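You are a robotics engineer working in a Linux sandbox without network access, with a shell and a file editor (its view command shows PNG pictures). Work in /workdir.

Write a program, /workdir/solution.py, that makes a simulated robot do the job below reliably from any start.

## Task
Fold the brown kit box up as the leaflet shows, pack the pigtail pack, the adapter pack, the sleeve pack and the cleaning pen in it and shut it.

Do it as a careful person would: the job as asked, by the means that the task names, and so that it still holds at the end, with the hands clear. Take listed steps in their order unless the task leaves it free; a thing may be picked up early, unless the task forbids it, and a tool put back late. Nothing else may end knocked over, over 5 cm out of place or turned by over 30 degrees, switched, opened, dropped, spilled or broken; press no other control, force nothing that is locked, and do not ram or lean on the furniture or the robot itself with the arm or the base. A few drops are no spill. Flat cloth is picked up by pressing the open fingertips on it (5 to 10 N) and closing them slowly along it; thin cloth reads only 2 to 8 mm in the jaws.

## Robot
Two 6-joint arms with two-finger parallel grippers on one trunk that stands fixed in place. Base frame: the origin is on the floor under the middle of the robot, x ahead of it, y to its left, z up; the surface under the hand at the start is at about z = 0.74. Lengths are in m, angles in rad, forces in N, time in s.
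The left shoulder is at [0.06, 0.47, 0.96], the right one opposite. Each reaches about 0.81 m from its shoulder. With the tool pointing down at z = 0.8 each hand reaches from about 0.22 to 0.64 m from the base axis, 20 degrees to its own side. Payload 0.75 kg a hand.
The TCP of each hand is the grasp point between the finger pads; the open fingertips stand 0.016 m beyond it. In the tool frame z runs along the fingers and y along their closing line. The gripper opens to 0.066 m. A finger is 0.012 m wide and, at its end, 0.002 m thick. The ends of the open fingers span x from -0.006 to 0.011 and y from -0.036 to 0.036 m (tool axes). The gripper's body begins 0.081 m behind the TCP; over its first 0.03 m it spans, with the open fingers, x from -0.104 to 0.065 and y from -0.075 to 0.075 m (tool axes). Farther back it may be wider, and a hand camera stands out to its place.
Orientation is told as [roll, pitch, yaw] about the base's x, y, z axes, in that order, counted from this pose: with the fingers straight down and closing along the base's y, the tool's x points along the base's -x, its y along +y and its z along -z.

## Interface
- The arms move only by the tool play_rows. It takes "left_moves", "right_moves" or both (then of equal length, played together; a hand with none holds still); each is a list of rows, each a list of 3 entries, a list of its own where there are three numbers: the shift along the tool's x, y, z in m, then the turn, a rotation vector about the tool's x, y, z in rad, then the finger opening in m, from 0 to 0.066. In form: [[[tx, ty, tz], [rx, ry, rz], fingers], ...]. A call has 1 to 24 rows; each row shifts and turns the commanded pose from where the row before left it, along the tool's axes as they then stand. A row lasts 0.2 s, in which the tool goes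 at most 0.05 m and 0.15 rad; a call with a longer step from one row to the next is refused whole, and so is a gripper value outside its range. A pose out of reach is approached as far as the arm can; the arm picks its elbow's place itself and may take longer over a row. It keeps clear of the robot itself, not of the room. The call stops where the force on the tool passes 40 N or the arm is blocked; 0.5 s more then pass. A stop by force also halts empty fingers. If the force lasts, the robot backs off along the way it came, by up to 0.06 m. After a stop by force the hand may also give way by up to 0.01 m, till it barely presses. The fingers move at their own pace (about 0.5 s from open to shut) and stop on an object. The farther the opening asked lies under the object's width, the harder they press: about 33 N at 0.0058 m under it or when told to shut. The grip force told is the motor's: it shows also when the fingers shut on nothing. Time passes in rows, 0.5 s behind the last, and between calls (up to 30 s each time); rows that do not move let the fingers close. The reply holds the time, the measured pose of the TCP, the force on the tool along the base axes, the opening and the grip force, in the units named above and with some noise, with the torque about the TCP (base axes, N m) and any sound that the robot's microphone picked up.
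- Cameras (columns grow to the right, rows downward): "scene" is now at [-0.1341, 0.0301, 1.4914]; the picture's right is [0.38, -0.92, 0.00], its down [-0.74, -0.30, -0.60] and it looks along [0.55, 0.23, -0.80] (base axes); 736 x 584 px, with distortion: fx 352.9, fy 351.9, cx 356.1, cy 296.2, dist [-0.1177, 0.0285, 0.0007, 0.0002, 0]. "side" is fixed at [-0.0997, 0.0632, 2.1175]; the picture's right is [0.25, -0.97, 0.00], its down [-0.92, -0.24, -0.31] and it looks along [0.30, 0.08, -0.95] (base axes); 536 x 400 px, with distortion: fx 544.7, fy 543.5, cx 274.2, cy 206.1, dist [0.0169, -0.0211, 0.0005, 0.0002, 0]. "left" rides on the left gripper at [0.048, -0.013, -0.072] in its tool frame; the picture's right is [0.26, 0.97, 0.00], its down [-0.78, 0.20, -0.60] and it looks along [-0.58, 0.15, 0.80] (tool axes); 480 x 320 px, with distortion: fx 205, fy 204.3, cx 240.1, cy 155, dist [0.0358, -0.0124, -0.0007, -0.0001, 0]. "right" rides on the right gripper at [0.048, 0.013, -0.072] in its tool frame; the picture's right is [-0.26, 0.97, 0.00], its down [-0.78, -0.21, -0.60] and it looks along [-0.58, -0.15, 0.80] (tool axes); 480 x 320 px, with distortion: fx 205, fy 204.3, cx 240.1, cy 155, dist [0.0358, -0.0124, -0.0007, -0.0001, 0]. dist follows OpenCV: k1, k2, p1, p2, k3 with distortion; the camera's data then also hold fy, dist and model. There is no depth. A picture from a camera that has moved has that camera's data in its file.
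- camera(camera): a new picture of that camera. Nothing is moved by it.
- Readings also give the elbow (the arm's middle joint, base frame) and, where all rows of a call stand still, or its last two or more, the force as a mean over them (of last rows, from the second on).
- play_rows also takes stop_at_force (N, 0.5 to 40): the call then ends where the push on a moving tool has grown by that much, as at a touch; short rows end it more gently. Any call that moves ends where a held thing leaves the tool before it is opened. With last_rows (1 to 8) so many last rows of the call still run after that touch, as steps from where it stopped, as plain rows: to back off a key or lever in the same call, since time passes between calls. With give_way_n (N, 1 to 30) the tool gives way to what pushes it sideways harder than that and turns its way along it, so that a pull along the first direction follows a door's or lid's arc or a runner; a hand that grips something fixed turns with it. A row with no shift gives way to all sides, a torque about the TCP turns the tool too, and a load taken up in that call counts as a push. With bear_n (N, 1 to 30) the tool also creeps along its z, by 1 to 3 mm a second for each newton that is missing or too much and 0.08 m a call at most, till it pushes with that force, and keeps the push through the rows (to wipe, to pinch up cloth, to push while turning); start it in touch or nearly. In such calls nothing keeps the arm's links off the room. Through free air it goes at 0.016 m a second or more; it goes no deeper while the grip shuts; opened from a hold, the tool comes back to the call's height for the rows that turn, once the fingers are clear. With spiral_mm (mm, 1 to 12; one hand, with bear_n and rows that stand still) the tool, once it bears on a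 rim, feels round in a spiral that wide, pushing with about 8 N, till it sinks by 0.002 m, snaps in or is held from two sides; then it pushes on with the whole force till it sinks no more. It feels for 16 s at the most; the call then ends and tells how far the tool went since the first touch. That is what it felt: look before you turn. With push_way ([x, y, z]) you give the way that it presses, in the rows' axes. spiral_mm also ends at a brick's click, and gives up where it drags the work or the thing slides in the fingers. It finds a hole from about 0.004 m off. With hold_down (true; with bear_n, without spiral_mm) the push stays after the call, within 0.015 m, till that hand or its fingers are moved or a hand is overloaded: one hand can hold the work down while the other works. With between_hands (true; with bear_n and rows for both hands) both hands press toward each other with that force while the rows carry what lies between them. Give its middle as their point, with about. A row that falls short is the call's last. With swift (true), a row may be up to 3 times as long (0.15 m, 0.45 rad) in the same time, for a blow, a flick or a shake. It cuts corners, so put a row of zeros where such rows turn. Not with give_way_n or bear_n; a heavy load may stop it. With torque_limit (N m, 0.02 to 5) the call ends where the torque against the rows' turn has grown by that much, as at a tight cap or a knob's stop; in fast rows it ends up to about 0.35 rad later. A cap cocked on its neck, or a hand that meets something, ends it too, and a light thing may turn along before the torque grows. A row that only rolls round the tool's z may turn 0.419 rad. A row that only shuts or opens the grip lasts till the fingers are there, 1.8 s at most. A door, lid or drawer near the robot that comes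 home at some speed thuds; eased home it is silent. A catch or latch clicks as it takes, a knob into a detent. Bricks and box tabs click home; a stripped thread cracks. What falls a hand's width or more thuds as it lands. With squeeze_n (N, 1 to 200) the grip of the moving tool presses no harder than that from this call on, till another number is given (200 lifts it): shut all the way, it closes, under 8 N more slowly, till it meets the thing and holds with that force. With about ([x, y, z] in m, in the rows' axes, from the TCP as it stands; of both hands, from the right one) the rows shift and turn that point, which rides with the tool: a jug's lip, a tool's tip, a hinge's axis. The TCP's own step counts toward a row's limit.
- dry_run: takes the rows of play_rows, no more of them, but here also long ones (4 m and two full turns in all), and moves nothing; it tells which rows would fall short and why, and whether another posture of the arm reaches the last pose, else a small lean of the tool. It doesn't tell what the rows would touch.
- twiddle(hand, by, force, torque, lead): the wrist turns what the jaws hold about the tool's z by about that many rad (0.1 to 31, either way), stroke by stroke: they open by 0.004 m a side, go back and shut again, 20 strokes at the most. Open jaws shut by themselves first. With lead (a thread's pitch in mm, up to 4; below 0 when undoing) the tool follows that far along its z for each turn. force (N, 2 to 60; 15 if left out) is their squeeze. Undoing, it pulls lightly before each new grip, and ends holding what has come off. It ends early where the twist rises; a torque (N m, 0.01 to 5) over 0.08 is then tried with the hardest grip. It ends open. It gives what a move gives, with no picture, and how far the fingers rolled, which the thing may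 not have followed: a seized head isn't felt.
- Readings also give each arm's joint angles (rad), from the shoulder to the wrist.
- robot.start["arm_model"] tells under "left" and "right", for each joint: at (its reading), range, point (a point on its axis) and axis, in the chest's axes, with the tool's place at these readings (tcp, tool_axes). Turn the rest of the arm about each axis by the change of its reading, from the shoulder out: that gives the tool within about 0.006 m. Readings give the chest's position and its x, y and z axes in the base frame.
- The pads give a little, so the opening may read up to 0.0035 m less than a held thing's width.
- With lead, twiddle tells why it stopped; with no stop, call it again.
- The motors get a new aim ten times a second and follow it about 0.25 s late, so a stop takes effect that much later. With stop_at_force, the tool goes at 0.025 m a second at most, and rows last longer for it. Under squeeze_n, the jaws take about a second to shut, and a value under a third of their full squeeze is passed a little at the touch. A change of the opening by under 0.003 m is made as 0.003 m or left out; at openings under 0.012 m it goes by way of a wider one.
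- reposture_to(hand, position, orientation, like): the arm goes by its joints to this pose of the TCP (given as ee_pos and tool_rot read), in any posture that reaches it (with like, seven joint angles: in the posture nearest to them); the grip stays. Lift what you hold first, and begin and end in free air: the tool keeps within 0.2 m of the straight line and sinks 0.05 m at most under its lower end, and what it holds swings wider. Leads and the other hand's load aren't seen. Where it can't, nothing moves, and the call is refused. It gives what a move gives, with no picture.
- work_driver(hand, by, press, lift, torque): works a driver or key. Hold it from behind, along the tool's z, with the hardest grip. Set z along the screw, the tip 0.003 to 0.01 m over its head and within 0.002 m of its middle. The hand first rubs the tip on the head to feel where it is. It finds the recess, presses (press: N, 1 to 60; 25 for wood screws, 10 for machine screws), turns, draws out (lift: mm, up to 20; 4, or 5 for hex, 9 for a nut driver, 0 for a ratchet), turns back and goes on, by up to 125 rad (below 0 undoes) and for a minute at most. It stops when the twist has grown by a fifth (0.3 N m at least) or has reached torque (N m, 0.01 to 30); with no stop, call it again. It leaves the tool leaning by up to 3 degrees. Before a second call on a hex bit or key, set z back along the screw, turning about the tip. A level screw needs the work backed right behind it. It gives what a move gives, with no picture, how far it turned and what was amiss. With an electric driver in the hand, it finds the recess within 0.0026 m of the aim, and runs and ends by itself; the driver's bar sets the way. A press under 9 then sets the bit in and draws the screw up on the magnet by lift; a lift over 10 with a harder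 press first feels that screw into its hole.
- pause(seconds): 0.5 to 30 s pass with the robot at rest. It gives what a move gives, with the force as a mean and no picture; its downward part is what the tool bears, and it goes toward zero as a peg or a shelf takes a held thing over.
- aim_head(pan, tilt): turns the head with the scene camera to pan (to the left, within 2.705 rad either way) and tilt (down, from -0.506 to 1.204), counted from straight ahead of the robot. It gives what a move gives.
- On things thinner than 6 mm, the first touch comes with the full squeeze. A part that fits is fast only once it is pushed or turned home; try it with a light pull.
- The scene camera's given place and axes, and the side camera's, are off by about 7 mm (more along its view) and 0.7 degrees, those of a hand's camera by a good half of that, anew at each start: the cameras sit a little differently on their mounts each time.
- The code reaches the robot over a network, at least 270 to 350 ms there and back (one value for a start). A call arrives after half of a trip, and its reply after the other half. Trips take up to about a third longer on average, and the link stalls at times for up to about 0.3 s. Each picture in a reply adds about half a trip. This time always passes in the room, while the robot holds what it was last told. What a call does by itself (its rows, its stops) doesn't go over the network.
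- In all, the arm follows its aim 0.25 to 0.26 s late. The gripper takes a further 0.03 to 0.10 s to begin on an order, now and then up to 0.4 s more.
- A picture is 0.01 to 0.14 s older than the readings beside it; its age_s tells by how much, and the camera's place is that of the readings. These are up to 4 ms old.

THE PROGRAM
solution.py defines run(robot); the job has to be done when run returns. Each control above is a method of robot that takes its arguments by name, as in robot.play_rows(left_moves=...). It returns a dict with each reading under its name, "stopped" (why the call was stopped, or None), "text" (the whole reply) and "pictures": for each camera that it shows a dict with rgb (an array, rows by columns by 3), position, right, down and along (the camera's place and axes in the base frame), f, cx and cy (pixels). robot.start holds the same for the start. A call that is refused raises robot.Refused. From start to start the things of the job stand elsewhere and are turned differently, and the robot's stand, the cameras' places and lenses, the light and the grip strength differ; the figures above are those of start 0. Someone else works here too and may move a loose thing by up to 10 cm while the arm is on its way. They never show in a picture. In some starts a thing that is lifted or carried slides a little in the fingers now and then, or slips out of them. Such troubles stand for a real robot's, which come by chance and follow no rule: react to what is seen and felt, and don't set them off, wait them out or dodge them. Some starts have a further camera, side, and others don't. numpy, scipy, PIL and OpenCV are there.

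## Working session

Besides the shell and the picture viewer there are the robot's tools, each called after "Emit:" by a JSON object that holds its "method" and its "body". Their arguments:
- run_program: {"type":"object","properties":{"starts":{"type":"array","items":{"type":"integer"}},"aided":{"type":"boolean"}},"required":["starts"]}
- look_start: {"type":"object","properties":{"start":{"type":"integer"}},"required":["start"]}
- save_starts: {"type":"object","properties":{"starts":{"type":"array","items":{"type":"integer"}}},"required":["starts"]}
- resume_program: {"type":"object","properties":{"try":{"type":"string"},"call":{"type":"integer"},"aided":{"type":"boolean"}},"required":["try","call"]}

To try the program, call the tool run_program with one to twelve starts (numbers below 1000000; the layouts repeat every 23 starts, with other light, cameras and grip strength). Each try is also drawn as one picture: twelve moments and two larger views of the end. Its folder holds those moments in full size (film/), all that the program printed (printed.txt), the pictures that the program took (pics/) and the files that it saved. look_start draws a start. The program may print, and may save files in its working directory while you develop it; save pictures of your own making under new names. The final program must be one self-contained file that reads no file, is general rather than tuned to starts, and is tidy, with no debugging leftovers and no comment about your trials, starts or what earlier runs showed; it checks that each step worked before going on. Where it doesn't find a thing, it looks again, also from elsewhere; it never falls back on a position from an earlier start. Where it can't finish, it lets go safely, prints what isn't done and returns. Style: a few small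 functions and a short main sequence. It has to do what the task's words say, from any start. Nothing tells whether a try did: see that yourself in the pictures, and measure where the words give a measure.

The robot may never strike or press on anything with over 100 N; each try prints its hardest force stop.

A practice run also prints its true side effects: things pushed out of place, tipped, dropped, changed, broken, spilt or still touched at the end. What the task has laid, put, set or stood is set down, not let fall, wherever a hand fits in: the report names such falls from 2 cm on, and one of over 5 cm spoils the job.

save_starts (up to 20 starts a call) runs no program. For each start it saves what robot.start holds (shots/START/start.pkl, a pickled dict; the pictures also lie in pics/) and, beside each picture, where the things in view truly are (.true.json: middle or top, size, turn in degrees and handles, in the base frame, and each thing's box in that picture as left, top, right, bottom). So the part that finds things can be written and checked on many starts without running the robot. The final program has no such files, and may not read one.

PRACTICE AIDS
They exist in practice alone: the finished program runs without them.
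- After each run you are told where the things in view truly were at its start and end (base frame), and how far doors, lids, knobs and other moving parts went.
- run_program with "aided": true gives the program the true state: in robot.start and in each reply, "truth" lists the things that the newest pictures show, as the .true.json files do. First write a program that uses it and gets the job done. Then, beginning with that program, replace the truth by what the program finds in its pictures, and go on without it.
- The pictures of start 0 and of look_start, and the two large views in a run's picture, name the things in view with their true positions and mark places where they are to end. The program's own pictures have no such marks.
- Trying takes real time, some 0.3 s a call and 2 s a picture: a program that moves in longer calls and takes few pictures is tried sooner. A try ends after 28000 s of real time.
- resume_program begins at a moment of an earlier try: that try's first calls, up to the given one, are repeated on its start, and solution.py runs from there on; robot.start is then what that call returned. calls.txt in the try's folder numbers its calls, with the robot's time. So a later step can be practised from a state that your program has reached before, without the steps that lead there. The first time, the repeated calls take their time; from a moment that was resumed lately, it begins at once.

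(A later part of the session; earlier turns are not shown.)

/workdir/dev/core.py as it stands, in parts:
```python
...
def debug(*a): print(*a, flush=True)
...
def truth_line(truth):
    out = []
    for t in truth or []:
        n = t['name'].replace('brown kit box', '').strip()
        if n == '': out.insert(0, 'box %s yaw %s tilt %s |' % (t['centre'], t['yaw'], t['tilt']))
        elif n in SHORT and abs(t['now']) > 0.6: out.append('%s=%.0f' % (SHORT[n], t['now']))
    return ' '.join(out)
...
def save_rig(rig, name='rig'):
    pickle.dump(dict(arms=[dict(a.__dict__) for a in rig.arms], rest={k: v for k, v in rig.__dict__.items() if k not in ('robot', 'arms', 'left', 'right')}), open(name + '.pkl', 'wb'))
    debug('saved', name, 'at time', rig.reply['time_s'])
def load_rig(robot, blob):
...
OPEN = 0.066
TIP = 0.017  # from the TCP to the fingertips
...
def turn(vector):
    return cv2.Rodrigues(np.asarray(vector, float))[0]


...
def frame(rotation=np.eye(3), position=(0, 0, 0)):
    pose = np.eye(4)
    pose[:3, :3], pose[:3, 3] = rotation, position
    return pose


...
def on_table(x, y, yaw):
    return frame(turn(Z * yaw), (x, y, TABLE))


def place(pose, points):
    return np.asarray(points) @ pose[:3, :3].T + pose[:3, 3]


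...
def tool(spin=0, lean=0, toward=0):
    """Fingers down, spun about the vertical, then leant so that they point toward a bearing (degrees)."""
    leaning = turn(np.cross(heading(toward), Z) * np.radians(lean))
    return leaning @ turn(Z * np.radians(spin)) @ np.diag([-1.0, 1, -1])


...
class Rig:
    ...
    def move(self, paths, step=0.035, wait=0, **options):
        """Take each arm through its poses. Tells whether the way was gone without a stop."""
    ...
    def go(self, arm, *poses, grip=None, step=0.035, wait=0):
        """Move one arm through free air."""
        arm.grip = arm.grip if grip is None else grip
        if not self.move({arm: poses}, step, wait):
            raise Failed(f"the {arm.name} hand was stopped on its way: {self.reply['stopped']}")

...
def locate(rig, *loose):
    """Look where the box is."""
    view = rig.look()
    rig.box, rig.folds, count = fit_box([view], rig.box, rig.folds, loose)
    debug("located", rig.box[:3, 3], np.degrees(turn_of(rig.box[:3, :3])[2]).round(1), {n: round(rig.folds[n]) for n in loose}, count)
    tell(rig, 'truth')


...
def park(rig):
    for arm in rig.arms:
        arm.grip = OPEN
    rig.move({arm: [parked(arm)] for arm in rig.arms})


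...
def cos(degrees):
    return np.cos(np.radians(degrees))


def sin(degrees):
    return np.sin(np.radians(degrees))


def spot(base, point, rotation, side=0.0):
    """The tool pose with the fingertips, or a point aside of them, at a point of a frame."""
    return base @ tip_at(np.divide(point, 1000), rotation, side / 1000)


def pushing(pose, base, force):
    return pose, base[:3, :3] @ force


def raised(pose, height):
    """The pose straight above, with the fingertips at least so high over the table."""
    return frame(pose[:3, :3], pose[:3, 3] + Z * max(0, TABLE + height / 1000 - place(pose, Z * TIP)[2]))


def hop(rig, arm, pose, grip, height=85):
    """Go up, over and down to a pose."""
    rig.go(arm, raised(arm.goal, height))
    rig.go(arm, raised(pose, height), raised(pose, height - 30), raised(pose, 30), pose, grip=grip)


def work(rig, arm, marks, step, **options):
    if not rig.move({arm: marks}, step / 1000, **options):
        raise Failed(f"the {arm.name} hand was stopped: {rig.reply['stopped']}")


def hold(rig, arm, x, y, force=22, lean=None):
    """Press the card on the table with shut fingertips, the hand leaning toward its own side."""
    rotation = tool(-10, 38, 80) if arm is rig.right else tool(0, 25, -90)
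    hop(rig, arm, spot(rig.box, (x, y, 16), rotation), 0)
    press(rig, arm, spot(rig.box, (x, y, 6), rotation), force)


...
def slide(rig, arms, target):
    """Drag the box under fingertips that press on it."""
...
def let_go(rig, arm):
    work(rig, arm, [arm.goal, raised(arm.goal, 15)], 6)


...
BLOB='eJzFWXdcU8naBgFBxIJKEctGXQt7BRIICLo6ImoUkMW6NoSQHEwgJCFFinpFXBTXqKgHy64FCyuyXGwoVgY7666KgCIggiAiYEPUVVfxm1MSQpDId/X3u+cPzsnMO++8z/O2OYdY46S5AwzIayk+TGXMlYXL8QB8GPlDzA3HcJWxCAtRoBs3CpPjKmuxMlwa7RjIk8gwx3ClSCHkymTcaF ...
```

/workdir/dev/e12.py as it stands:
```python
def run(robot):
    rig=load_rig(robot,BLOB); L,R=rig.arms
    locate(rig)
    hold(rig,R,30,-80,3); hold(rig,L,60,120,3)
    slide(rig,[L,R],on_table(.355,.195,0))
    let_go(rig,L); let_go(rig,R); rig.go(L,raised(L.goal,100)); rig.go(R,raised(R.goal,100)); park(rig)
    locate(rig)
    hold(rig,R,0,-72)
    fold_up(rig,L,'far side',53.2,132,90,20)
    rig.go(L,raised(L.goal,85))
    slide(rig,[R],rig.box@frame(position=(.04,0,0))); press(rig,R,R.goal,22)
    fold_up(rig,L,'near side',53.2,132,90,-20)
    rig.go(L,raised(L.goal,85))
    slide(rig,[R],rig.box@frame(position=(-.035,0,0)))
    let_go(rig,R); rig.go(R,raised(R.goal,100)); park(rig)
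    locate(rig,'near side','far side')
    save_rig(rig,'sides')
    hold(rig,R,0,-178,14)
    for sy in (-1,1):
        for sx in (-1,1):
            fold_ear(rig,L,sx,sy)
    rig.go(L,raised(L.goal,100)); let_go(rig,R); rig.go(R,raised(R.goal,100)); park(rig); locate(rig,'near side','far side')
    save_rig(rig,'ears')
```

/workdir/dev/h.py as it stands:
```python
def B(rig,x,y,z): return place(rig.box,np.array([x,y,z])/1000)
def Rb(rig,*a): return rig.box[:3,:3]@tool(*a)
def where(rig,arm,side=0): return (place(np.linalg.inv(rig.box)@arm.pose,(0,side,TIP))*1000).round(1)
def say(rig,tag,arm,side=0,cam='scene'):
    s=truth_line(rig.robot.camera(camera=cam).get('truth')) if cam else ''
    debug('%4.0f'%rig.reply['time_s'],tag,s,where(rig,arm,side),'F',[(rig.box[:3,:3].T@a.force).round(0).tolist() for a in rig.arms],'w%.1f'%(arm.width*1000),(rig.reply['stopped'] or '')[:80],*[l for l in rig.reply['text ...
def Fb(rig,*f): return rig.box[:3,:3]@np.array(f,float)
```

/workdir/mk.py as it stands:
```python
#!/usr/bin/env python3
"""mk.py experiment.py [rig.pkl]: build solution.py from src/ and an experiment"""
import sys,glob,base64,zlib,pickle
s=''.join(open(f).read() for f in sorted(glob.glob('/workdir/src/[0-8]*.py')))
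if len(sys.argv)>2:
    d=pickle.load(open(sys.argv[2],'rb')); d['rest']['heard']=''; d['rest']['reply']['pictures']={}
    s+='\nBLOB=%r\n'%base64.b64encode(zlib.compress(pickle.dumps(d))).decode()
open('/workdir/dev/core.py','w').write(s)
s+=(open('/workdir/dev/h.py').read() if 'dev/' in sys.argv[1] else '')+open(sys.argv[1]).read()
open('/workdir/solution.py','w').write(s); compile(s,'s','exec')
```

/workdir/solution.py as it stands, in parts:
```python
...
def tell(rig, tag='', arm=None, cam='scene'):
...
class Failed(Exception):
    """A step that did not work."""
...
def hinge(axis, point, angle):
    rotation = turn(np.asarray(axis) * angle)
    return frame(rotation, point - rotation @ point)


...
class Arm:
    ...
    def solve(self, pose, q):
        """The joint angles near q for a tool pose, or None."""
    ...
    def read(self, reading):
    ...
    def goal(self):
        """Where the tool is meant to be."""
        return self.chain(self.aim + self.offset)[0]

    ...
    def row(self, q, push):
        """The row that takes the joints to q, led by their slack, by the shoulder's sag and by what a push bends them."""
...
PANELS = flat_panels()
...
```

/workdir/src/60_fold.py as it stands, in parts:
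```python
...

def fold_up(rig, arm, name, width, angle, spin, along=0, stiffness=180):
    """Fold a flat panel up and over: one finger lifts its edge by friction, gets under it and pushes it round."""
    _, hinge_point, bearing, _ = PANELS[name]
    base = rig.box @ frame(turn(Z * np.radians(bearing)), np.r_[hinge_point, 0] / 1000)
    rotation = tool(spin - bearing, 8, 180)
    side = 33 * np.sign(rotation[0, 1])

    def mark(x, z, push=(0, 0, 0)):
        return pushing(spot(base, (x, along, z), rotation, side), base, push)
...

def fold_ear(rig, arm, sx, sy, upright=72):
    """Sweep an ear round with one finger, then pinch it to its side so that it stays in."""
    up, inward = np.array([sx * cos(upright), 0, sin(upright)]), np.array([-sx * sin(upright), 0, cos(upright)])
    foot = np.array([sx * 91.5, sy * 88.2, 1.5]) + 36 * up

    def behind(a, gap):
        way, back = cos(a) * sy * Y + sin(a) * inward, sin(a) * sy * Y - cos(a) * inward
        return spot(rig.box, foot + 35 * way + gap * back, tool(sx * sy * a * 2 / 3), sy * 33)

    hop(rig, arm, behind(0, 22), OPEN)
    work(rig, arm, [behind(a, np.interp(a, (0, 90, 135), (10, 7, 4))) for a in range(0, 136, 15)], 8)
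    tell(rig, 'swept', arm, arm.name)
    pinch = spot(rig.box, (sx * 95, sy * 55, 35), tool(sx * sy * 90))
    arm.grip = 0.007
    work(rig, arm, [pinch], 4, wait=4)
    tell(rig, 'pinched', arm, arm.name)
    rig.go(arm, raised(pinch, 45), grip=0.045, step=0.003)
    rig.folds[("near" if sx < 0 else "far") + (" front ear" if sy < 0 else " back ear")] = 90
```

Emit:
{"method": "resume_program", "body": {"try": "007_start7", "call": 29, "aided": true}}

```text
start 7: the program crashed; ended at 79 s after 19 calls; force stops 0; side effects: none; picture: runs/025_start7/film.png
truly, at the start (base frame, m): brown kit box middle [0.398, 0.134, 0.741], turned 4.0 degrees; pigtail pack middle [0.546, -0.128, 0.75], turned 83.0 degrees; brown kit box inside top [0.398, 0.136, 0.743], turned 4.0 degrees; adapter pack middle [0.391, -0.226, 0.751], turned 18.0 degrees; sleeve pack middle [0.463, -0.126, 0.749], turned 102.0 degrees; cleaning pen middle [0.318, -0.105, 0.749], turned -67.0 degrees; brown kit box left side middle [0.28, 0.125, 0.741], turned to 0.0 degrees (shut 90.0, open 0.0); brown kit box inner wall middle [0.411, -0.043, 0.741], turned to -0.0 degrees (shut 90.0, open 0.0); brown kit box left back ear middle [0.271, 0.242, 0.741], turned to 0.0 degrees (shut 90.0, open 0.0); brown kit box back wall middle [0.389, 0.252, 0.741], turned to -0.0 degrees (shut 90.0, open 0.0); brown kit box left front ear middle [0.289, 0.008, 0.741], turned to -0.0 degrees (shut 90.0, open 0.0); brown kit box wall top middle [0.409, -0.013, 0.741], turned to -0.0 degrees (shut 90.0, open 0.0); brown kit box front wall middle [0.407, 0.016, 0.741], turned to -0.0 degrees (shut 90.0, open 0.0); brown kit box right side middle [0.515, 0.143, 0.741], turned to 0.0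 degrees (shut 90.0, open 0.0); brown kit box right back ear middle [0.506, 0.261, 0.741], turned to 0.0 degrees (shut 90.0, open 0.0); brown kit box left lid wing middle [0.272, 0.36, 0.741], turned to 0.0 degrees (shut 90.0, open 0.0)
truly, at the end (base frame, m): brown kit box middle [0.395, 0.133, 0.742], turned 4.0 degrees; pigtail pack middle [0.546, -0.128, 0.75], turned 83.0 degrees; brown kit box inside top [0.395, 0.134, 0.743], turned 4.0 degrees; adapter pack middle [0.391, -0.226, 0.751], turned 18.0 degrees; sleeve pack middle [0.463, -0.126, 0.749], turned 102.0 degrees; cleaning pen middle [0.318, -0.105, 0.749], turned -67.0 degrees; brown kit box left side middle [0.277, 0.124, 0.744], turned to 5.3 degrees (shut 90.0, open 0.0); brown kit box left front ear middle [0.286, 0.007, 0.744], turned to 0.0 degrees (shut 90.0, open 0.0); brown kit box left back ear middle [0.269, 0.241, 0.744], turned to 0.0 degrees (shut 90.0, open 0.0); brown kit box front wall middle [0.403, 0.015, 0.741], turned to 0.0 degrees (shut 90.0, open 0.0); brown kit box back wall middle [0.386, 0.251, 0.742], turned to -0.0 degrees (shut 90.0, open 0.0); brown kit box wall top middle [0.405, -0.015, 0.741], turned to 0.0 degrees (shut 90.0, open 0.0); brown kit box inner wall middle [0.408, -0.044, 0.741], turned to -0.0 degrees (shut 90.0, open 0.0); brown kit box right side middle [0.513, 0.141, 0.742], turned to 0.0 degrees (shut 90.0, open 0.0); brown kit box left lid wing middle [0.27, 0.359, 0.742], turned to 0.0 degrees (shut 90.0, open 0.0); brown kit box right front ear middle [0.521, 0.024, 0.742], turned to 0.0 degrees (shut 90.0, open 0.0)
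truly, parts that move: brown kit box left side turns from 90 (shut) to 0 (open) degrees: 0 at the start, 0 to 24.1 on the way, 5.3 at the end; brown kit box inner wall turns from 90 (shut) to 0 (open) degrees: -0 at the start, -0 to -0 on the way, -0 at the end; brown kit box left back ear turns from 90 (shut) to 0 (open) degrees: 0 at the start, 0 to 0 on the way, 0 at the end; brown kit box back wall turns from 90 (shut) to 0 (open) degrees: -0 at the start, -0 to -0 on the way, -0 at the end; brown kit box left front ear turns from 90 (shut) to 0 (open) degrees: -0 at the start, -0 to -0 on the way, 0 at the end; brown kit box wall top turns from 90 (shut) to 0 (open) degrees: -0 at the start, -0 to -0 on the way, 0 at the end; brown kit box front wall turns from 90 (shut) to 0 (open) degrees: -0 at the start, -0 to -0 on the way, 0 at the end; brown kit box right side turns from 90 (shut) to 0 (open) degrees: 0 at the start, 0 to 0 on the way, 0 at the end
1.0
down [array([-3.4, -2.3,  2.7]), array([62.3, -2.1, -0.8])] [ 1.2 -0.4 19. ] box [0.398, 0.134, 0.741] yaw 4.0  |
squeezed [array([ 2.6, -1.8,  2.1]), array([53.3, -2. , -0.2])] 0.0507 box [0.397, 0.134, 0.741] yaw 4.0  |
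0 [array([ 2.5, -1.6,  2.3]), array([53.2, -1.8,  2.8])] 0.0507 box [0.397, 0.134, 0.741] yaw 4.0  | Ls=4
-4 [array([ 2.3, -1.2,  2.4]), array([52.9, -1.3,  6.1])] 0.0507 box [0.397, 0.134, 0.741] yaw 4.0  | Ls=7
-8 [array([ 2.4, -0.8,  2.5]), array([52.6, -0.9,  9.5])] 0.0507 box [0.397, 0.134, 0.741] yaw 4.0  | Ls=11
-12 [array([ 2. , -0.7,  2.7]), array([51.6, -0.7, 13.2])] 0.0507 box [0.397, 0.134, 0.741] yaw 4.0  | Ls=15
-16 [array([1.4, 0.1, 3. ]), array([50.2,  0.2, 17.1])] 0.0507 box [0.398, 0.133, 0.741] yaw 4.0  | Ls=19
-22 [array([0.3, 1.4, 3.1]), array([47.4,  1.6, 21.8])] 0.0507 box [0.399, 0.133, 0.741] yaw 5.0  | Ls=24
Traceback (most recent call last):
  File "solution.py", line 801, in run
    work(rig,L,[inner(lean,(0,0,-14),L.width*500)],4); debug(lean,w(),L.width,ang(rig))
    ~~~~^^^^^^^^^^^^^^^^^^^^^^^^^^^^^^^^^^^^^^^^^^^^^
  File "solution.py", line 692, in work
    raise Failed(f"the {arm.name} hand was stopped: {rig.reply['stopped']}")
<run_path>.Failed: the left hand was stopped: stopped in row 2 (left hand): the held thing left the tool; the commanded pose is now the measured one
```

```bash
cd /workdir && cat > dev/e13.py <<'E'
def ang(rig,cam='left'): return truth_line(rig.robot.camera(camera=cam).get('truth')).replace('tilt 0','')
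def run(robot):
    rig=load_rig(robot,BLOB); L,R=rig.arms
    width=53.2
    for s,force,counter in ((1,7,0),(-1,10,6)):
        hold(rig,R,-40*s,-40,22)
        base = rig.box @ frame(turn(Z*(0 if s>0 else np.pi)),(.0915*s,-.04,0))
        rotation = tool(90*s, 8, 180); side=-33*s
        def mark(x, z, push=(0, 0, 0)): return pushing(spot(base, (x, 0, z), rotation, side), base, push)
        def w(): return (place(np.linalg.inv(base)@L.pose,(0,side/1000,TIP))*1000).round(1)
        hop(rig,L,mark(width+10,8)[0],OPEN)
        work(rig,L,[mark(width+10,0,(0,0,-3))],3)
        work(rig,L,[mark(width-.5,0,(-1,0,-3))],3)
        rig.move({L:[mark(width-1,0,(-force,0,-3))],R:[pushing(R.goal,base,(counter,0,-22))]},.003,wait=1); debug('edge',w(),ang(rig))
        for a in (0,5,10,15,20,25,30,35):
            work(rig,L,[mark((width - 1) * cos(a), width * sin(a), (-force, 0, 0))],3); debug(a,w(),ang(rig))
        work(rig,L,[mark(width,30),mark(width,90)],10); let_go(rig,R); rig.go(R,raised(R.goal,85)); park(rig); locate(rig,'far side')
E
./mk.py dev/e13.py dev/rig7.pkl; cat > dev/tail.sh <<'E'
#!/bin/bash
d=$(ls -d /workdir/runs/* | tail -1); cut -c1-${1:-230} $d/printed.txt
E
chmod +x dev/tail.sh
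```

```text
(no output)
```

Emit:
{"method": "resume_program", "body": {"try": "007_start7", "call": 29, "aided": true}}

```text
start 7: the program crashed; ended at 63 s after 4 calls; force stops 0; side effects: kit box is still touched; picture: runs/026_start7/film.png
truly, at the start (base frame, m): brown kit box middle [0.398, 0.134, 0.741], turned 4.0 degrees; pigtail pack middle [0.546, -0.128, 0.75], turned 83.0 degrees; brown kit box inside top [0.398, 0.136, 0.743], turned 4.0 degrees; adapter pack middle [0.391, -0.226, 0.751], turned 18.0 degrees; sleeve pack middle [0.463, -0.126, 0.749], turned 102.0 degrees; cleaning pen middle [0.318, -0.105, 0.749], turned -67.0 degrees; brown kit box left side middle [0.28, 0.125, 0.741], turned to 0.0 degrees (shut 90.0, open 0.0); brown kit box inner wall middle [0.411, -0.043, 0.741], turned to -0.0 degrees (shut 90.0, open 0.0); brown kit box left back ear middle [0.271, 0.242, 0.741], turned to 0.0 degrees (shut 90.0, open 0.0); brown kit box back wall middle [0.389, 0.252, 0.741], turned to -0.0 degrees (shut 90.0, open 0.0); brown kit box left front ear middle [0.289, 0.008, 0.741], turned to -0.0 degrees (shut 90.0, open 0.0); brown kit box wall top middle [0.409, -0.013, 0.741], turned to -0.0 degrees (shut 90.0, open 0.0); brown kit box front wall middle [0.407, 0.016, 0.741], turned to -0.0 degrees (shut 90.0, open 0.0); brown kit box right side middle [0.515, 0.143, 0.741], turned to 0.0 degrees (shut 90.0, open 0.0); brown kit box right back ear middle [0.506, 0.261, 0.741], turned to 0.0 degrees (shut 90.0, open 0.0); brown kit box left lid wing middle [0.272, 0.36, 0.741], turned to 0.0 degrees (shut 90.0, open 0.0)
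truly, at the end (base frame, m): brown kit box middle [0.397, 0.133, 0.741], turned 4.0 degrees; pigtail pack middle [0.546, -0.128, 0.75], turned 83.0 degrees; brown kit box inside top [0.397, 0.135, 0.743], turned 4.0 degrees; adapter pack middle [0.391, -0.226, 0.751], turned 18.0 degrees; sleeve pack middle [0.463, -0.126, 0.749], turned 102.0 degrees; cleaning pen middle [0.318, -0.105, 0.749], turned -67.0 degrees; brown kit box front wall middle [0.406, 0.015, 0.742], turned to 0.0 degrees (shut 90.0, open 0.0); brown kit box left side middle [0.279, 0.124, 0.742], turned to 0.0 degrees (shut 90.0, open 0.0); brown kit box left front ear middle [0.288, 0.007, 0.742], turned to 0.0 degrees (shut 90.0, open 0.0); brown kit box wall top middle [0.408, -0.015, 0.742], turned to -0.0 degrees (shut 90.0, open 0.0); brown kit box inner wall middle [0.41, -0.044, 0.742], turned to -0.0 degrees (shut 90.0, open 0.0); brown kit box right side middle [0.515, 0.142, 0.742], turned to 0.0 degrees (shut 90.0, open 0.0); brown kit box right front ear middle [0.524, 0.025, 0.742], turned to 0.0 degrees (shut 90.0, open 0.0); brown kit box back wall middle [0.388, 0.251, 0.741], turned to 0.0 degrees (shut 90.0, open 0.0); brown kit box left back ear middle [0.27, 0.241, 0.742], turned to 0.0 degrees (shut 90.0, open 0.0); brown kit box right back ear middle [0.506, 0.259, 0.742], turned to 0.0 degrees (shut 90.0, open 0.0)
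truly, parts that move: brown kit box left side turns from 90 (shut) to 0 (open) degrees: 0 at the start, 0 to 0 on the way, 0 at the end; brown kit box inner wall turns from 90 (shut) to 0 (open) degrees: -0 at the start, -0 to -0 on the way, -0 at the end; brown kit box left back ear turns from 90 (shut) to 0 (open) degrees: 0 at the start, 0 to 0 on the way, 0 at the end; brown kit box back wall turns from 90 (shut) to 0 (open) degrees: -0 at the start, -0 to -0 on the way, 0 at the end; brown kit box left front ear turns from 90 (shut) to 0 (open) degrees: -0 at the start, -0 to -0 on the way, 0 at the end; brown kit box wall top turns from 90 (shut) to 0 (open) degrees: -0 at the start, -0 to -0 on the way, -0 at the end; brown kit box front wall turns from 90 (shut) to 0 (open) degrees: -0 at the start, -0 to -0 on the way, 0 at the end; brown kit box right side turns from 90 (shut) to 0 (open) degrees: 0 at the start, 0 to 0 on the way, 0 at the end
Traceback (most recent call last):
  File "solution.py", line 796, in run
    hop(rig,L,mark(width+10,8)[0],OPEN)
    ~~~^^^^^^^^^^^^^^^^^^^^^^^^^^^^^^^^
  File "solution.py", line 687, in hop
    rig.go(arm, raised(pose, height), raised(pose, height - 30), raised(pose, 30), pose, grip=grip)
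    ~~~~~~^^^^^^^^^^^^^^^^^^^^^^^^^^^^^^^^^^^^^^^^^^^^^^^^^^^^^^^^^^^^^^^^^^^^^^^^^^^^^^^^^^^^^^^^^
  File "solution.py", line 289, in go
    if not self.move({arm: poses}, step, wait):
           ~~~~~~~~~^^^^^^^^^^^^^^^^^^^^^^^^^^
  File "solution.py", line 273, in move
    plans = {arm: arm.plan(marks, step) for arm, marks in paths.items()}
                  ~~~~~~~~^^^^^^^^^^^^^
  File "solution.py", line 223, in plan
    raise Failed(f"the {self.name} hand does not reach {end[:3, 3].round(3)}")
<run_path>.Failed: the left hand does not reach [0.531 0.104 0.842]
```

```bash
cd /workdir && python3 - <<'E'
s=open('/workdir/src/60_fold.py').read()
old=s[s.index("def fold_up"):s.index("def fold_ear")]
new='''def crease_frame(rig, name, along):
    """The frame on the table under a flat panel's hinge, with x across the panel."""
    _, point, bearing, _ = PANELS[name]
    return rig.box @ frame(turn(Z * np.radians(bearing)), np.r_[point, 0] / 1000) @ frame(position=Y * along / 1000)


def lift_edge(rig, arm, base, width, spin):
    """Clamp a flat panel between a finger at its edge and one behind its hinge, and tilt it till the crease sets.

    Returns the crease's frame as it was felt, or None where the edge slipped off."""
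    half = (width + 9) / 2 * np.sign(tool(spin)[0, 1])

    def outer(x, z, push=(0, 0, 0)):
        return pushing(spot(base, (x, 0, z), tool(spin, 8, 180), half), base, push)

    def inner(lean, push):
        return pushing(spot(base, (-9, 0, 4), tool(spin, lean, 180), -half), base, push)

    hop(rig, arm, outer(width + 9, 8)[0], (width + 9) / 1000)
    work(rig, arm, [outer(width + 9, 0, (0, 0, -3))], 3)
    work(rig, arm, [outer(width - 1, 0, (-1, 0, -3)), outer(width - 1, 0, (-3, 0, -3))], 3, wait=1)
    felt = 1000 * place(np.linalg.solve(base, arm.pose), (0, half / 1000, TIP))
    debug('felt', felt - (width, 0, 0))
    base = base @ frame(position=X * (felt[0] - width) / 1000)
    work(rig, arm, [inner(3, (-3, 0, -6)), inner(1, (-3, 0, -18))], 3)
    arm.grip = 0
    clamped = rig.move({arm: [inner(1, (-1, 0, -18))] * 3 + [inner(-24, (0, 0, -18))]}, 0.004, squeeze_n=5)
    tell(rig, 'lifted', arm, arm.name)
    clamped = clamped and arm.width > (width - 6) / 1000
    arm.grip = OPEN
    work(rig, arm, [(arm.goal, arm.push)] * 2 + [arm.goal, raised(arm.goal, 30)], 8, squeeze_n=200)
    return base if clamped else None


def push_over(rig, arm, base, width, spin, angle):
    """Get a finger under a lifted panel and push it round its hinge."""
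    rotation = tool(spin, 8, 180)

    def mark(x, z, push=(0, 0, 0)):
        return pushing(spot(base, (x, 0, z), rotation, 33 * np.sign(rotation[0, 1])), base, push)

    def under(a):
        if a < 90:
            return mark(width * cos(a) + 1.5 * sin(a) - 1.4, max(1.5 + width * sin(a) - 11, -1), (-3, 0, 0))
        radius, force = width - 10, 180 * np.radians(0.4 * a + 8) / (width - 10)
        return mark(radius * cos(a) + 1.5 * sin(a), 1.5 + radius * sin(a) - 1.5 * cos(a), (-force * sin(a), 0, force * cos(a)))

    work(rig, arm, [mark(width + 7, 25), mark(width + 7, 8), mark(width + 7, 0, (0, 0, -1)), mark(width - 2, 0, (-2, 0, -1))], 7, wait=1)
    work(rig, arm, [under(a) for a in np.linspace(4, angle, angle // 8)], 8, wait=2)
    tell(rig, 'folded', arm, arm.name)
    work(rig, arm, [under(a)[0] for a in np.linspace(angle, 0.5 * angle, 6)] + [mark(width * cos(0.5 * angle) + 12, width - 12)], 12)


def fold_up(rig, arm, name, width, angle, spin, along=0):
    spin -= PANELS[name][2]
    base = lift_edge(rig, arm, crease_frame(rig, name, along), width, spin)
    if base is None:
        raise Failed(f"the {name} could not be lifted")
    push_over(rig, arm, base, width, spin, angle)
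    rig.folds[name] = 0.57 * (angle - 11)


'''
s=s.replace(old,new)
open('/workdir/src/60_fold.py','w').write(s)
E
cat > dev/fake.py <<'E'
#!/usr/bin/env python3
"""run solution.py without a robot: only plans, and tells the closest approach to joint limits and to the platform"""
import sys,os,numpy as np
os.makedirs('/tmp/fake',exist_ok=True); os.chdir('/tmp/fake')
G={'__name__':'s'}; exec(compile(open('/workdir/solution.py').read(),'solution.py','exec'),G)
rows=[0]
def move(self,paths,step=0.035,wait=0,**o):
    n=0
    for arm,marks in paths.items():
        plan=arm.plan(marks,step); n=max(n,len(plan)); worst=9
        for q,p in plan:
            arm.row(q,p); c=arm.solve(arm.command,q)
            worst=min(worst,-1 if c is None else (np.ptp(arm.limits,axis=1)/2-np.abs(c-arm.limits.mean(1))).min())
        if worst<0.005: print('LIMIT',arm.name,round(worst,3),arm.goal[:3,3].round(3),sys._getframe(2).f_code.co_name,sys._getframe(2).f_lineno)
        arm.q=arm.aim; arm.width=max(arm.grip,0.055 if o.get('squeeze_n')==5 else 0)
    rows[0]+=n+wait+4
    return True
G['Rig'].move=move
class Robot:
    def __getattr__(s,n): return lambda **k:{}
for n in ('tell','locate','save_rig','debug','say','snap')+tuple(sys.argv[1:]): G[n]=lambda *a,**k:None
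G['run'](Robot()); print('ok, about %d s'%(rows[0]*.2))
E
chmod +x dev/fake.py; ./mk.py dev/e12.py dev/rig7.pkl && dev/fake.py
```

```text
ok, about 184 s
```

Emit:
{"method": "resume_program", "body": {"try": "007_start7", "call": 29, "aided": true}}

```text
start 7: the program crashed; ended at 145 s after 45 calls; force stops 1, the hardest at 56 N; side effects: none; picture: runs/027_start7/film.png
truly, at the start (base frame, m): brown kit box middle [0.398, 0.134, 0.741], turned 4.0 degrees; pigtail pack middle [0.546, -0.128, 0.75], turned 83.0 degrees; brown kit box inside top [0.398, 0.136, 0.743], turned 4.0 degrees; adapter pack middle [0.391, -0.226, 0.751], turned 18.0 degrees; sleeve pack middle [0.463, -0.126, 0.749], turned 102.0 degrees; cleaning pen middle [0.318, -0.105, 0.749], turned -67.0 degrees; brown kit box left side middle [0.28, 0.125, 0.741], turned to 0.0 degrees (shut 90.0, open 0.0); brown kit box inner wall middle [0.411, -0.043, 0.741], turned to -0.0 degrees (shut 90.0, open 0.0); brown kit box left back ear middle [0.271, 0.242, 0.741], turned to 0.0 degrees (shut 90.0, open 0.0); brown kit box back wall middle [0.389, 0.252, 0.741], turned to -0.0 degrees (shut 90.0, open 0.0); brown kit box left front ear middle [0.289, 0.008, 0.741], turned to -0.0 degrees (shut 90.0, open 0.0); brown kit box wall top middle [0.409, -0.013, 0.741], turned to -0.0 degrees (shut 90.0, open 0.0); brown kit box front wall middle [0.407, 0.016, 0.741], turned to -0.0 degrees (shut 90.0, open 0.0); brown kit box right side middle [0.515, 0.143, 0.741], turned to 0.0 degrees (shut 90.0, open 0.0); brown kit box right back ear middle [0.506, 0.261, 0.741], turned to 0.0 degrees (shut 90.0, open 0.0); brown kit box left lid wing middle [0.272, 0.36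, 0.741], turned to 0.0 degrees (shut 90.0, open 0.0)
truly, at the end (base frame, m): brown kit box middle [0.37, 0.191, 0.742], turned 6.0 degrees; pigtail pack middle [0.546, -0.128, 0.75], turned 83.0 degrees; brown kit box inside top [0.37, 0.193, 0.743], turned 6.0 degrees; adapter pack middle [0.391, -0.226, 0.751], turned 18.0 degrees; sleeve pack middle [0.463, -0.126, 0.749], turned 102.0 degrees; cleaning pen middle [0.318, -0.105, 0.749], turned -67.0 degrees; brown kit box front wall middle [0.382, 0.073, 0.742], turned to 0.0 degrees (shut 90.0, open 0.0); brown kit box left side middle [0.253, 0.179, 0.742], turned to 0.0 degrees (shut 90.0, open 0.0); brown kit box wall top middle [0.386, 0.044, 0.742], turned to -0.0 degrees (shut 90.0, open 0.0); brown kit box inner wall middle [0.389, 0.014, 0.742], turned to -0.0 degrees (shut 90.0, open 0.0); brown kit box right front ear middle [0.5, 0.086, 0.742], turned to 0.0 degrees (shut 90.0, open 0.0); brown kit box left back ear middle [0.24, 0.296, 0.742], turned to 0.2 degrees (shut 90.0, open 0.0); brown kit box right side middle [0.488, 0.203, 0.742], turned to 0.0 degrees (shut 90.0, open 0.0); brown kit box back wall middle [0.358, 0.309, 0.742], turned to -0.0 degrees (shut 90.0, open 0.0); brown kit box left front ear middle [0.265, 0.062, 0.742], turned to 0.1 degrees (shut 90.0, open 0.0); brown kit box left lid wing middle [0.238, 0.413, 0.742], turned to 0.0 degrees (shut 90.0, open 0.0)
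truly, parts that move: brown kit box left side turns from 90 (shut) to 0 (open) degrees: 0 at the start, 0 to 0 on the way, 0 at the end; brown kit box inner wall turns from 90 (shut) to 0 (open) degrees: -0 at the start, -0 to -0 on the way, -0 at the end; brown kit box left back ear turns from 90 (shut) to 0 (open) degrees: 0 at the start, 0 to 0.2 on the way, 0.2 at the end; brown kit box back wall turns from 90 (shut) to 0 (open) degrees: -0 at the start, -0 to -0 on the way, -0 at the end; brown kit box left front ear turns from 90 (shut) to 0 (open) degrees: -0 at the start, -0 to 0.1 on the way, 0.1 at the end; brown kit box wall top turns from 90 (shut) to 0 (open) degrees: -0 at the start, -0 to -0 on the way, -0 at the end; brown kit box front wall turns from 90 (shut) to 0 (open) degrees: -0 at the start, -0 to -0 on the way, 0 at the end; brown kit box right side turns from 90 (shut) to 0 (open) degrees: 0 at the start, 0 to 1.2 on the way, 0 at the end
located [0.4043 0.1337 0.74  ] 4.8 {} 367
   53 truth box [0.398, 0.134, 0.741] yaw 4.0 tilt 0 | 
slid [array([ 0.8623, -0.4025, -0.2525]), array([ 1.6641, -3.3102, -0.0005])]
located [0.3631 0.1879 0.74  ] 1.8 {} 340
   84 truth box [0.357, 0.189, 0.742] yaw 2.0 tilt 0 | 
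felt [-2.0406 -0.176   1.9115]
  108 lifted box [0.356, 0.187, 0.741] yaw 2.0 tilt 0 |  tip [101.2  21.8  13.7] goal [108.9  20.   16.6] F [ 1. -3. 12.] w 48.4 
  120 folded box [0.352, 0.187, 0.741] yaw 3.0 tilt 0 |  tip [16.2 15.4 35. ] goal [29.  20.  39.2] F [ 6. -5. -4.] w 65.5 
slid [array([6.2114, 0.2241, 0.4481])]
felt [ 8.101  -0.2058  2.8164]
  144 lifted box [0.368, 0.192, 0.741] yaw 6.0 tilt 0 |  tip [-111.6   18.5    8.9] goal [-119.    20.    16.6] F [-0.  4.  8.] w 25.5 
Traceback (most recent call last):
  File "solution.py", line 828, in run
    fold_up(rig,L,'near side',53.2,132,90,-20)
    ~~~~~~~^^^^^^^^^^^^^^^^^^^^^^^^^^^^^^^^^^^
  File "solution.py", line 783, in fold_up
    base = lift_edge(rig, arm, crease_frame(rig, name, along), width, spin)
  File "solution.py", line 758, in lift_edge
    work(rig, arm, [(arm.goal, arm.push)] * 2 + [arm.goal, raised(arm.goal, 30)], 8, squeeze_n=200)
    ~~~~^^^^^^^^^^^^^^^^^^^^^^^^^^^^^^^^^^^^^^^^^^^^^^^^^^^^^^^^^^^^^^^^^^^^^^^^^^^^^^^^^^^^^^^^^^^
  File "solution.py", line 692, in work
    raise Failed(f"the {arm.name} hand was stopped: {rig.reply['stopped']}")
<run_path>.Failed: the left hand was stopped: stopped in row 1 (left hand): the force on the tool passed its limit at 56 N (the readings are from after the stop); the commanded pose is now the measured one
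```

```bash
cd /workdir && cat >> dev/h.py <<'E'
def ang(rig,cam='left'): return truth_line(rig.robot.camera(camera=cam).get('truth')).replace('tilt 0','')
def tips(arm,base): return [(place(np.linalg.inv(base)@arm.pose,(0,s*arm.width/2,TIP))*1000).round(1) for s in (-1,1)]
def run(robot):
    rig=load_rig(robot,BLOB)
    try: trial(rig,*rig.arms)
    except Failed as e: debug('FAILED',e)
E
cat > dev/e13.py <<'E'
def trial(rig,L,R):
    hold(rig,R,30,-80,3); hold(rig,L,60,120,3)
    slide(rig,[L,R],on_table(.355,.195,0))
    let_go(rig,L); let_go(rig,R); rig.go(L,raised(L.goal,100)); rig.go(R,raised(R.goal,100)); park(rig)
    locate(rig)
    hold(rig,R,0,-72)
    save_rig(rig,'held')
    base=crease_frame(rig,'far side',20); width=53.2; spin=90; arm=L
    half = (width + 9) / 2 * np.sign(tool(spin)[0, 1])
    def outer(x, z, push=(0, 0, 0)): return pushing(spot(base, (x, 0, z), tool(spin, 8, 180), half), base, push)
    def inner(lean, push): return pushing(spot(base, (-9, 0, 4), tool(spin, lean, 180), -half), base, push)
    def s(t): debug(t,*tips(L,base),L.width,ang(rig))
    hop(rig, arm, outer(width + 9, 8)[0], (width + 9) / 1000); s('hover')
    work(rig, arm, [outer(width + 9, 0, (0, 0, -3))], 3); s('down')
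    work(rig, arm, [outer(width - 1, 0, (-1, 0, -3)), outer(width - 1, 0, (-3, 0, -3))], 3, wait=1); s('edge')
    felt = 1000 * place(np.linalg.solve(base, arm.pose), (0, half / 1000, TIP))
    base = base @ frame(position=X * (felt[0] - width) / 1000)
    work(rig, arm, [inner(3, (-3, 0, -6))], 3); s('3')
    work(rig, arm, [inner(1, (-3, 0, -18))], 3); s('1')
    arm.grip = 0
    rig.move({arm: [inner(1, (-1, 0, -18))] * 3}, 0.004, squeeze_n=5); s('squeezed')
    for lean in (-3,-8,-14,-20):
        rig.move({arm: [inner(lean, (0, 0, -18))]}, 0.004); s(lean)
E
./mk.py dev/e13.py dev/rig7.pkl; dev/fake.py ang
```

```text
ok, about 55 s
```

Emit:
{"method": "resume_program", "body": {"try": "007_start7", "call": 29, "aided": true}}

```text
start 7: the program ran to its end; ended at 117 s after 40 calls; force stops 0; side effects: kit box is still touched; picture: runs/028_start7/film.png
truly, at the start (base frame, m): brown kit box middle [0.398, 0.134, 0.741], turned 4.0 degrees; pigtail pack middle [0.546, -0.128, 0.75], turned 83.0 degrees; brown kit box inside top [0.398, 0.136, 0.743], turned 4.0 degrees; adapter pack middle [0.391, -0.226, 0.751], turned 18.0 degrees; sleeve pack middle [0.463, -0.126, 0.749], turned 102.0 degrees; cleaning pen middle [0.318, -0.105, 0.749], turned -67.0 degrees; brown kit box left side middle [0.28, 0.125, 0.741], turned to 0.0 degrees (shut 90.0, open 0.0); brown kit box inner wall middle [0.411, -0.043, 0.741], turned to -0.0 degrees (shut 90.0, open 0.0); brown kit box left back ear middle [0.271, 0.242, 0.741], turned to 0.0 degrees (shut 90.0, open 0.0); brown kit box back wall middle [0.389, 0.252, 0.741], turned to -0.0 degrees (shut 90.0, open 0.0); brown kit box left front ear middle [0.289, 0.008, 0.741],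 turned to -0.0 degrees (shut 90.0, open 0.0); brown kit box wall top middle [0.409, -0.013, 0.741], turned to -0.0 degrees (shut 90.0, open 0.0); brown kit box front wall middle [0.407, 0.016, 0.741], turned to -0.0 degrees (shut 90.0, open 0.0); brown kit box right side middle [0.515, 0.143, 0.741], turned to 0.0 degrees (shut 90.0, open 0.0); brown kit box right back ear middle [0.506, 0.261, 0.741], turned to 0.0 degrees (shut 90.0, open 0.0); brown kit box left lid wing middle [0.272, 0.36, 0.741], turned to 0.0 degrees (shut 90.0, open 0.0)
truly, at the end (base frame, m): brown kit box middle [0.356, 0.186, 0.741], turned 2.0 degrees; pigtail pack middle [0.546, -0.128, 0.75], turned 83.0 degrees; brown kit box inside top [0.356, 0.188, 0.743], turned 2.0 degrees; adapter pack middle [0.391, -0.226, 0.751], turned 18.0 degrees; sleeve pack middle [0.463, -0.126, 0.749], turned 102.0 degrees; cleaning pen middle [0.318, -0.105, 0.749], turned -67.0 degrees; brown kit box front wall middle [0.361, 0.068, 0.742], turned to 0.0 degrees (shut 90.0, open 0.0); brown kit box right side middle [0.475, 0.191, 0.742], turned to 0.1 degrees (shut 90.0, open 0.0); brown kit box wall top middle [0.362, 0.038, 0.742], turned to -0.0 degrees (shut 90.0, open 0.0); brown kit box inner wall middle [0.363, 0.009, 0.742], turned to -0.0 degrees (shut 90.0, open 0.0); brown kit box right back ear middle [0.47, 0.308, 0.742], turned to 0.0 degrees (shut 90.0, open 0.0); brown kit box left front ear middle [0.243, 0.065, 0.742], turned to 0.0 degrees (shut 90.0, open 0.0); brown kit box right front ear middle [0.479, 0.073, 0.742], turned to 0.0 degrees (shut 90.0, open 0.0); brown kit box back wall middle [0.352, 0.305, 0.741], turned to 0.0 degrees (shut 90.0, open 0.0); brown kit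 box left side middle [0.238, 0.182, 0.742], turned to 0.0 degrees (shut 90.0, open 0.0); brown kit box right lid wing middle [0.456, 0.425, 0.742], turned to 0.0 degrees (shut 90.0, open 0.0)
truly, parts that move: brown kit box left side turns from 90 (shut) to 0 (open) degrees: 0 at the start, 0 to 0 on the way, 0 at the end; brown kit box inner wall turns from 90 (shut) to 0 (open) degrees: -0 at the start, -0 to -0 on the way, -0 at the end; brown kit box left back ear turns from 90 (shut) to 0 (open) degrees: 0 at the start, 0 to 0 on the way, 0 at the end; brown kit box back wall turns from 90 (shut) to 0 (open) degrees: -0 at the start, -0 to -0 on the way, 0 at the end; brown kit box left front ear turns from 90 (shut) to 0 (open) degrees: -0 at the start, -0 to -0 on the way, 0 at the end; brown kit box wall top turns from 90 (shut) to 0 (open) degrees: -0 at the start, -0 to -0 on the way, -0 at the end; brown kit box front wall turns from 90 (shut) to 0 (open) degrees: -0 at the start, -0 to -0 on the way, 0 at the end; brown kit box right side turns from 90 (shut) to 0 (open) degrees: 0 at the start, 0 to 11.9 on the way, 0.1 at the end
slid [array([ 1.1804, -1.0109, -0.178 ]), array([ 1.5276, -3.3232, -0.0544])]
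located [0.364  0.1877 0.74  ] 2.1 {} 346
   83 truth box [0.358, 0.189, 0.742] yaw 2.0 tilt 0 | 
saved held at time 92.7
hover [62.6 -0.7  8.8] [ 1.3 -0.7 17.5] 0.0619 box [0.357, 0.187, 0.741] yaw 2.0  |
down [61.  -0.4  2. ] [ 0.2 -0.4 10.8] 0.0614 box [0.357, 0.187, 0.741] yaw 2.0  |
edge [51.   0.3  1.9] [-11.5   0.1  11.1] 0.0632 box [0.357, 0.187, 0.741] yaw 2.0  |
3 [53.4  0.4  1.7] [-9.4  0.3  5.5] 0.0629 box [0.357, 0.187, 0.741] yaw 2.0  |
1 [53.2  1.   2.7] [-9.6  1.1  4.3] 0.0629 box [0.357, 0.187, 0.741] yaw 2.0  | Rs=1
squeezed [53.1  0.8  2.8] [-9.7  0.8  4.3] 0.0629 box [0.357, 0.187, 0.741] yaw 2.0  | Rs=1
-3 [52.8  1.1  6.9] [-9.8  1.1  4. ] 0.0627 box [0.356, 0.187, 0.741] yaw 2.0  | Rs=6
-8 [52.   1.4 12.6] [-9.8  1.4  4.4] 0.0624 box [0.356, 0.187, 0.741] yaw 2.0  | Rs=12
-14 [35.3  1.4 14.3] [-9.9  1.3  4.2] 0.0463 box [0.356, 0.187, 0.741] yaw 2.0  |
-20 [15.7  0.2 12. ] [-7.1  0.5  4.7] 0.0239 box [0.356, 0.186, 0.741] yaw 2.0  |
```

```bash
cd /workdir && grep -n "92\.[0-9]" runs/028_start7/calls.txt | cut -c1-150; sed -n 20,24p runs/028_start7/calls.txt | cut -c1-120; cp runs/028_start7/rig.pkl dev/held7.pkl 2>/dev/null || cp runs/028_start7/held.pkl dev/held7.pkl
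cat > dev/e13.py <<'E'
def test(rig,arm,name,width,spin,along,N,squeeze,steps):
    base=crease_frame(rig,name,along); spin-=PANELS[name][2]; d=12
    half = (width + d) / 2 * np.sign(tool(spin)[0, 1])
    def outer(x, z, push=(0, 0, 0)): return pushing(spot(base, (x, 0, z), tool(spin, 8, 180), half), base, push)
    def inner(lean, push): return pushing(spot(base, (-d, 0, 4), tool(spin, lean, 180), -half), base, push)
    def s(t): debug(name,t,*tips(arm,base),arm.width,rig.reply[arm.name+'_grip_force'],ang(rig),(rig.reply['stopped'] or '')[:60])
    hop(rig, arm, outer(width + 9, 8)[0], (width + d) / 1000)
    work(rig, arm, [outer(width + 9, 0, (0, 0, -3))], 3)
    work(rig, arm, [outer(width - 1, 0, (-1, 0, -3)), outer(width - 1, 0, (-3, 0, -3))], 3, wait=1)
    felt = 1000 * place(np.linalg.solve(base, arm.pose), (0, half / 1000, TIP))
    base = base @ frame(position=X * (felt[0] - width) / 1000)
    work(rig, arm, [inner(3, (-3, 0, -6)),inner(1.5, (-3, 0, -N))], 3)
    w0=arm.width; arm.grip = 0 if squeeze<100 else w0-.0035
    rig.move({arm: [inner(1.5, (-1, 0, -N))] * 3}, 0.004, squeeze_n=squeeze); s('squeezed')
    for lean in (-8,-14,-20,-26,-32):
        if squeeze>100: arm.grip=min(arm.grip,arm.width-.003)
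        ok=rig.move({arm: [inner(lean, (0, 0, -N))]}, 0.004); s(lean)
        if not ok or arm.width<w0-.014: break
    arm.grip=OPEN; rig.move({arm:[(arm.goal,arm.push)]*2+[arm.goal,raised(arm.goal,40)]},.008,squeeze_n=200); s('after')
def trial(rig,L,R):
    test(rig,L,'far side',53.2,90,20,26,14,0)
    test(rig,L,'far wing',43.2,90,0,26,200,0)
    test(rig,L,'flap',44.2,0,0,26,10,0)
E
./mk.py dev/e13.py dev/held7.pkl; sed -i "s/'say','snap')/'say','snap','ang')/; s/    rows\[0\]+=n+wait+4/    rows[0]+=n+wait+4; self.reply=dict(self.reply,stopped=None)/" dev/fake.py; dev/fake.py
```

```text
48:48 92.7 s play_rows
20 34.3 s camera
21 37.9 s play_rows
22 38.2 s camera
23 40.4 s play_rows
24 40.7 s camera
ok, about 56 s
```

Emit:
{"method": "resume_program", "body": {"try": "028_start7", "call": 48, "aided": true}}

```text
start 7: the program ran to its end; ended at 129 s after 20 calls; force stops 1, the hardest at 46 N; side effects: kit box is still touched; kit box lid is still touched; picture: runs/029_start7/film.png
truly, at the start (base frame, m): brown kit box middle [0.398, 0.134, 0.741], turned 4.0 degrees; pigtail pack middle [0.546, -0.128, 0.75], turned 83.0 degrees; brown kit box inside top [0.398, 0.136, 0.743], turned 4.0 degrees; adapter pack middle [0.391, -0.226, 0.751], turned 18.0 degrees; sleeve pack middle [0.463, -0.126, 0.749], turned 102.0 degrees; cleaning pen middle [0.318, -0.105, 0.749], turned -67.0 degrees; brown kit box left side middle [0.28, 0.125, 0.741], turned to 0.0 degrees (shut 90.0, open 0.0); brown kit box inner wall middle [0.411, -0.043, 0.741], turned to -0.0 degrees (shut 90.0, open 0.0); brown kit box left back ear middle [0.271, 0.242, 0.741], turned to 0.0 degrees (shut 90.0, open 0.0); brown kit box back wall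 middle [0.389, 0.252, 0.741], turned to -0.0 degrees (shut 90.0, open 0.0); brown kit box left front ear middle [0.289, 0.008, 0.741], turned to -0.0 degrees (shut 90.0, open 0.0); brown kit box wall top middle [0.409, -0.013, 0.741], turned to -0.0 degrees (shut 90.0, open 0.0); brown kit box front wall middle [0.407, 0.016, 0.741], turned to -0.0 degrees (shut 90.0, open 0.0); brown kit box right side middle [0.515, 0.143, 0.741], turned to 0.0 degrees (shut 90.0, open 0.0); brown kit box right back ear middle [0.506, 0.261, 0.741], turned to 0.0 degrees (shut 90.0, open 0.0); brown kit box left lid wing middle [0.272, 0.36, 0.741], turned to 0.0 degrees (shut 90.0, open 0.0)
truly, at the end (base frame, m): brown kit box middle [0.354, 0.186, 0.742], turned 3.0 degrees; pigtail pack middle [0.546, -0.128, 0.75], turned 83.0 degrees; brown kit box inside top [0.354, 0.188, 0.743], turned 3.0 degrees; adapter pack middle [0.391, -0.226, 0.751], turned 18.0 degrees; sleeve pack middle [0.463, -0.126, 0.749], turned 102.0 degrees; cleaning pen middle [0.318, -0.105, 0.749], turned -67.0 degrees; brown kit box right lid wing middle [0.449, 0.426, 0.742], turned to 0.2 degrees (shut 90.0, open 0.0); brown kit box front wall middle [0.36, 0.068, 0.742], turned to 0.1 degrees (shut 90.0, open 0.0); brown kit box wall top middle [0.362, 0.039, 0.742], turned to -0.0 degrees (shut 90.0, open 0.0); brown kit box inner wall middle [0.363, 0.009, 0.742], turned to -0.0 degrees (shut 90.0, open 0.0); brown kit box lid middle [0.342, 0.417, 0.741], turned to 0.0 degrees (shut 90.0, open 0.0); brown kit box left front ear middle [0.242, 0.063, 0.742], turned to 0.0 degrees (shut 90.0, open 0.0); brown kit box right front ear middle [0.478, 0.075, 0.745], turned to 0.0 degrees (shut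 90.0, open 0.0); brown kit box right back ear middle [0.466, 0.31, 0.745], turned to 0.0 degrees (shut 90.0, open 0.0); brown kit box left side middle [0.236, 0.18, 0.742], turned to 0.0 degrees (shut 90.0, open 0.0); brown kit box right side middle [0.472, 0.193, 0.745], turned to 6.7 degrees (shut 90.0, open 0.0)
truly, parts that move: brown kit box left side turns from 90 (shut) to 0 (open) degrees: 0 at the start, 0 to 0 on the way, 0 at the end; brown kit box inner wall turns from 90 (shut) to 0 (open) degrees: -0 at the start, -0 to -0 on the way, -0 at the end; brown kit box left back ear turns from 90 (shut) to 0 (open) degrees: 0 at the start, 0 to 0.1 on the way, 0.1 at the end; brown kit box back wall turns from 90 (shut) to 0 (open) degrees: -0 at the start, -0 to 0.1 on the way, 0.1 at the end; brown kit box left front ear turns from 90 (shut) to 0 (open) degrees: -0 at the start, -0 to -0 on the way, 0 at the end; brown kit box wall top turns from 90 (shut) to 0 (open) degrees: -0 at the start, -0 to -0 on the way, -0 at the end; brown kit box front wall turns from 90 (shut) to 0 (open) degrees: -0 at the start, -0 to 0.1 on the way, 0.1 at the end; brown kit box right side turns from 90 (shut) to 0 (open) degrees: 0 at the start, 0 to 19.8 on the way, 6.7 at the end
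far side squeezed [53.5  1.   2. ] [-12.    0.5   4.4] 0.0655 11.5 box [0.357, 0.186, 0.741] yaw 2.0  | 
far side -8 [52.2  1.4 12.6] [-12.2   1.    4.3] 0.065 14.1 box [0.356, 0.186, 0.741] yaw 2.0  | Rs=12 
far side -14 [50.4  1.9 19.2] [-12.4   1.4   4.3] 0.0645 11.8 box [0.356, 0.186, 0.741] yaw 2.0  | Rs=20 
far side -20 [9.7 3.1 9.7] [-7.1  3.3  4.3] 0.0177 0.8 box [0.354, 0.187, 0.741] yaw 3.0  | Rs=7 
far side after [47.6 -4.2 52.7] [-14.5  -4.1  30.4] 0.066 0.0 box [0.354, 0.187, 0.741] yaw 3.0  | Rs=7 
FAILED the left hand was stopped: stopped in row 9 (left hand): the force on the tool passed its limit at 46 N (the readings are from after the stop); the commanded pose is now the measured one
```

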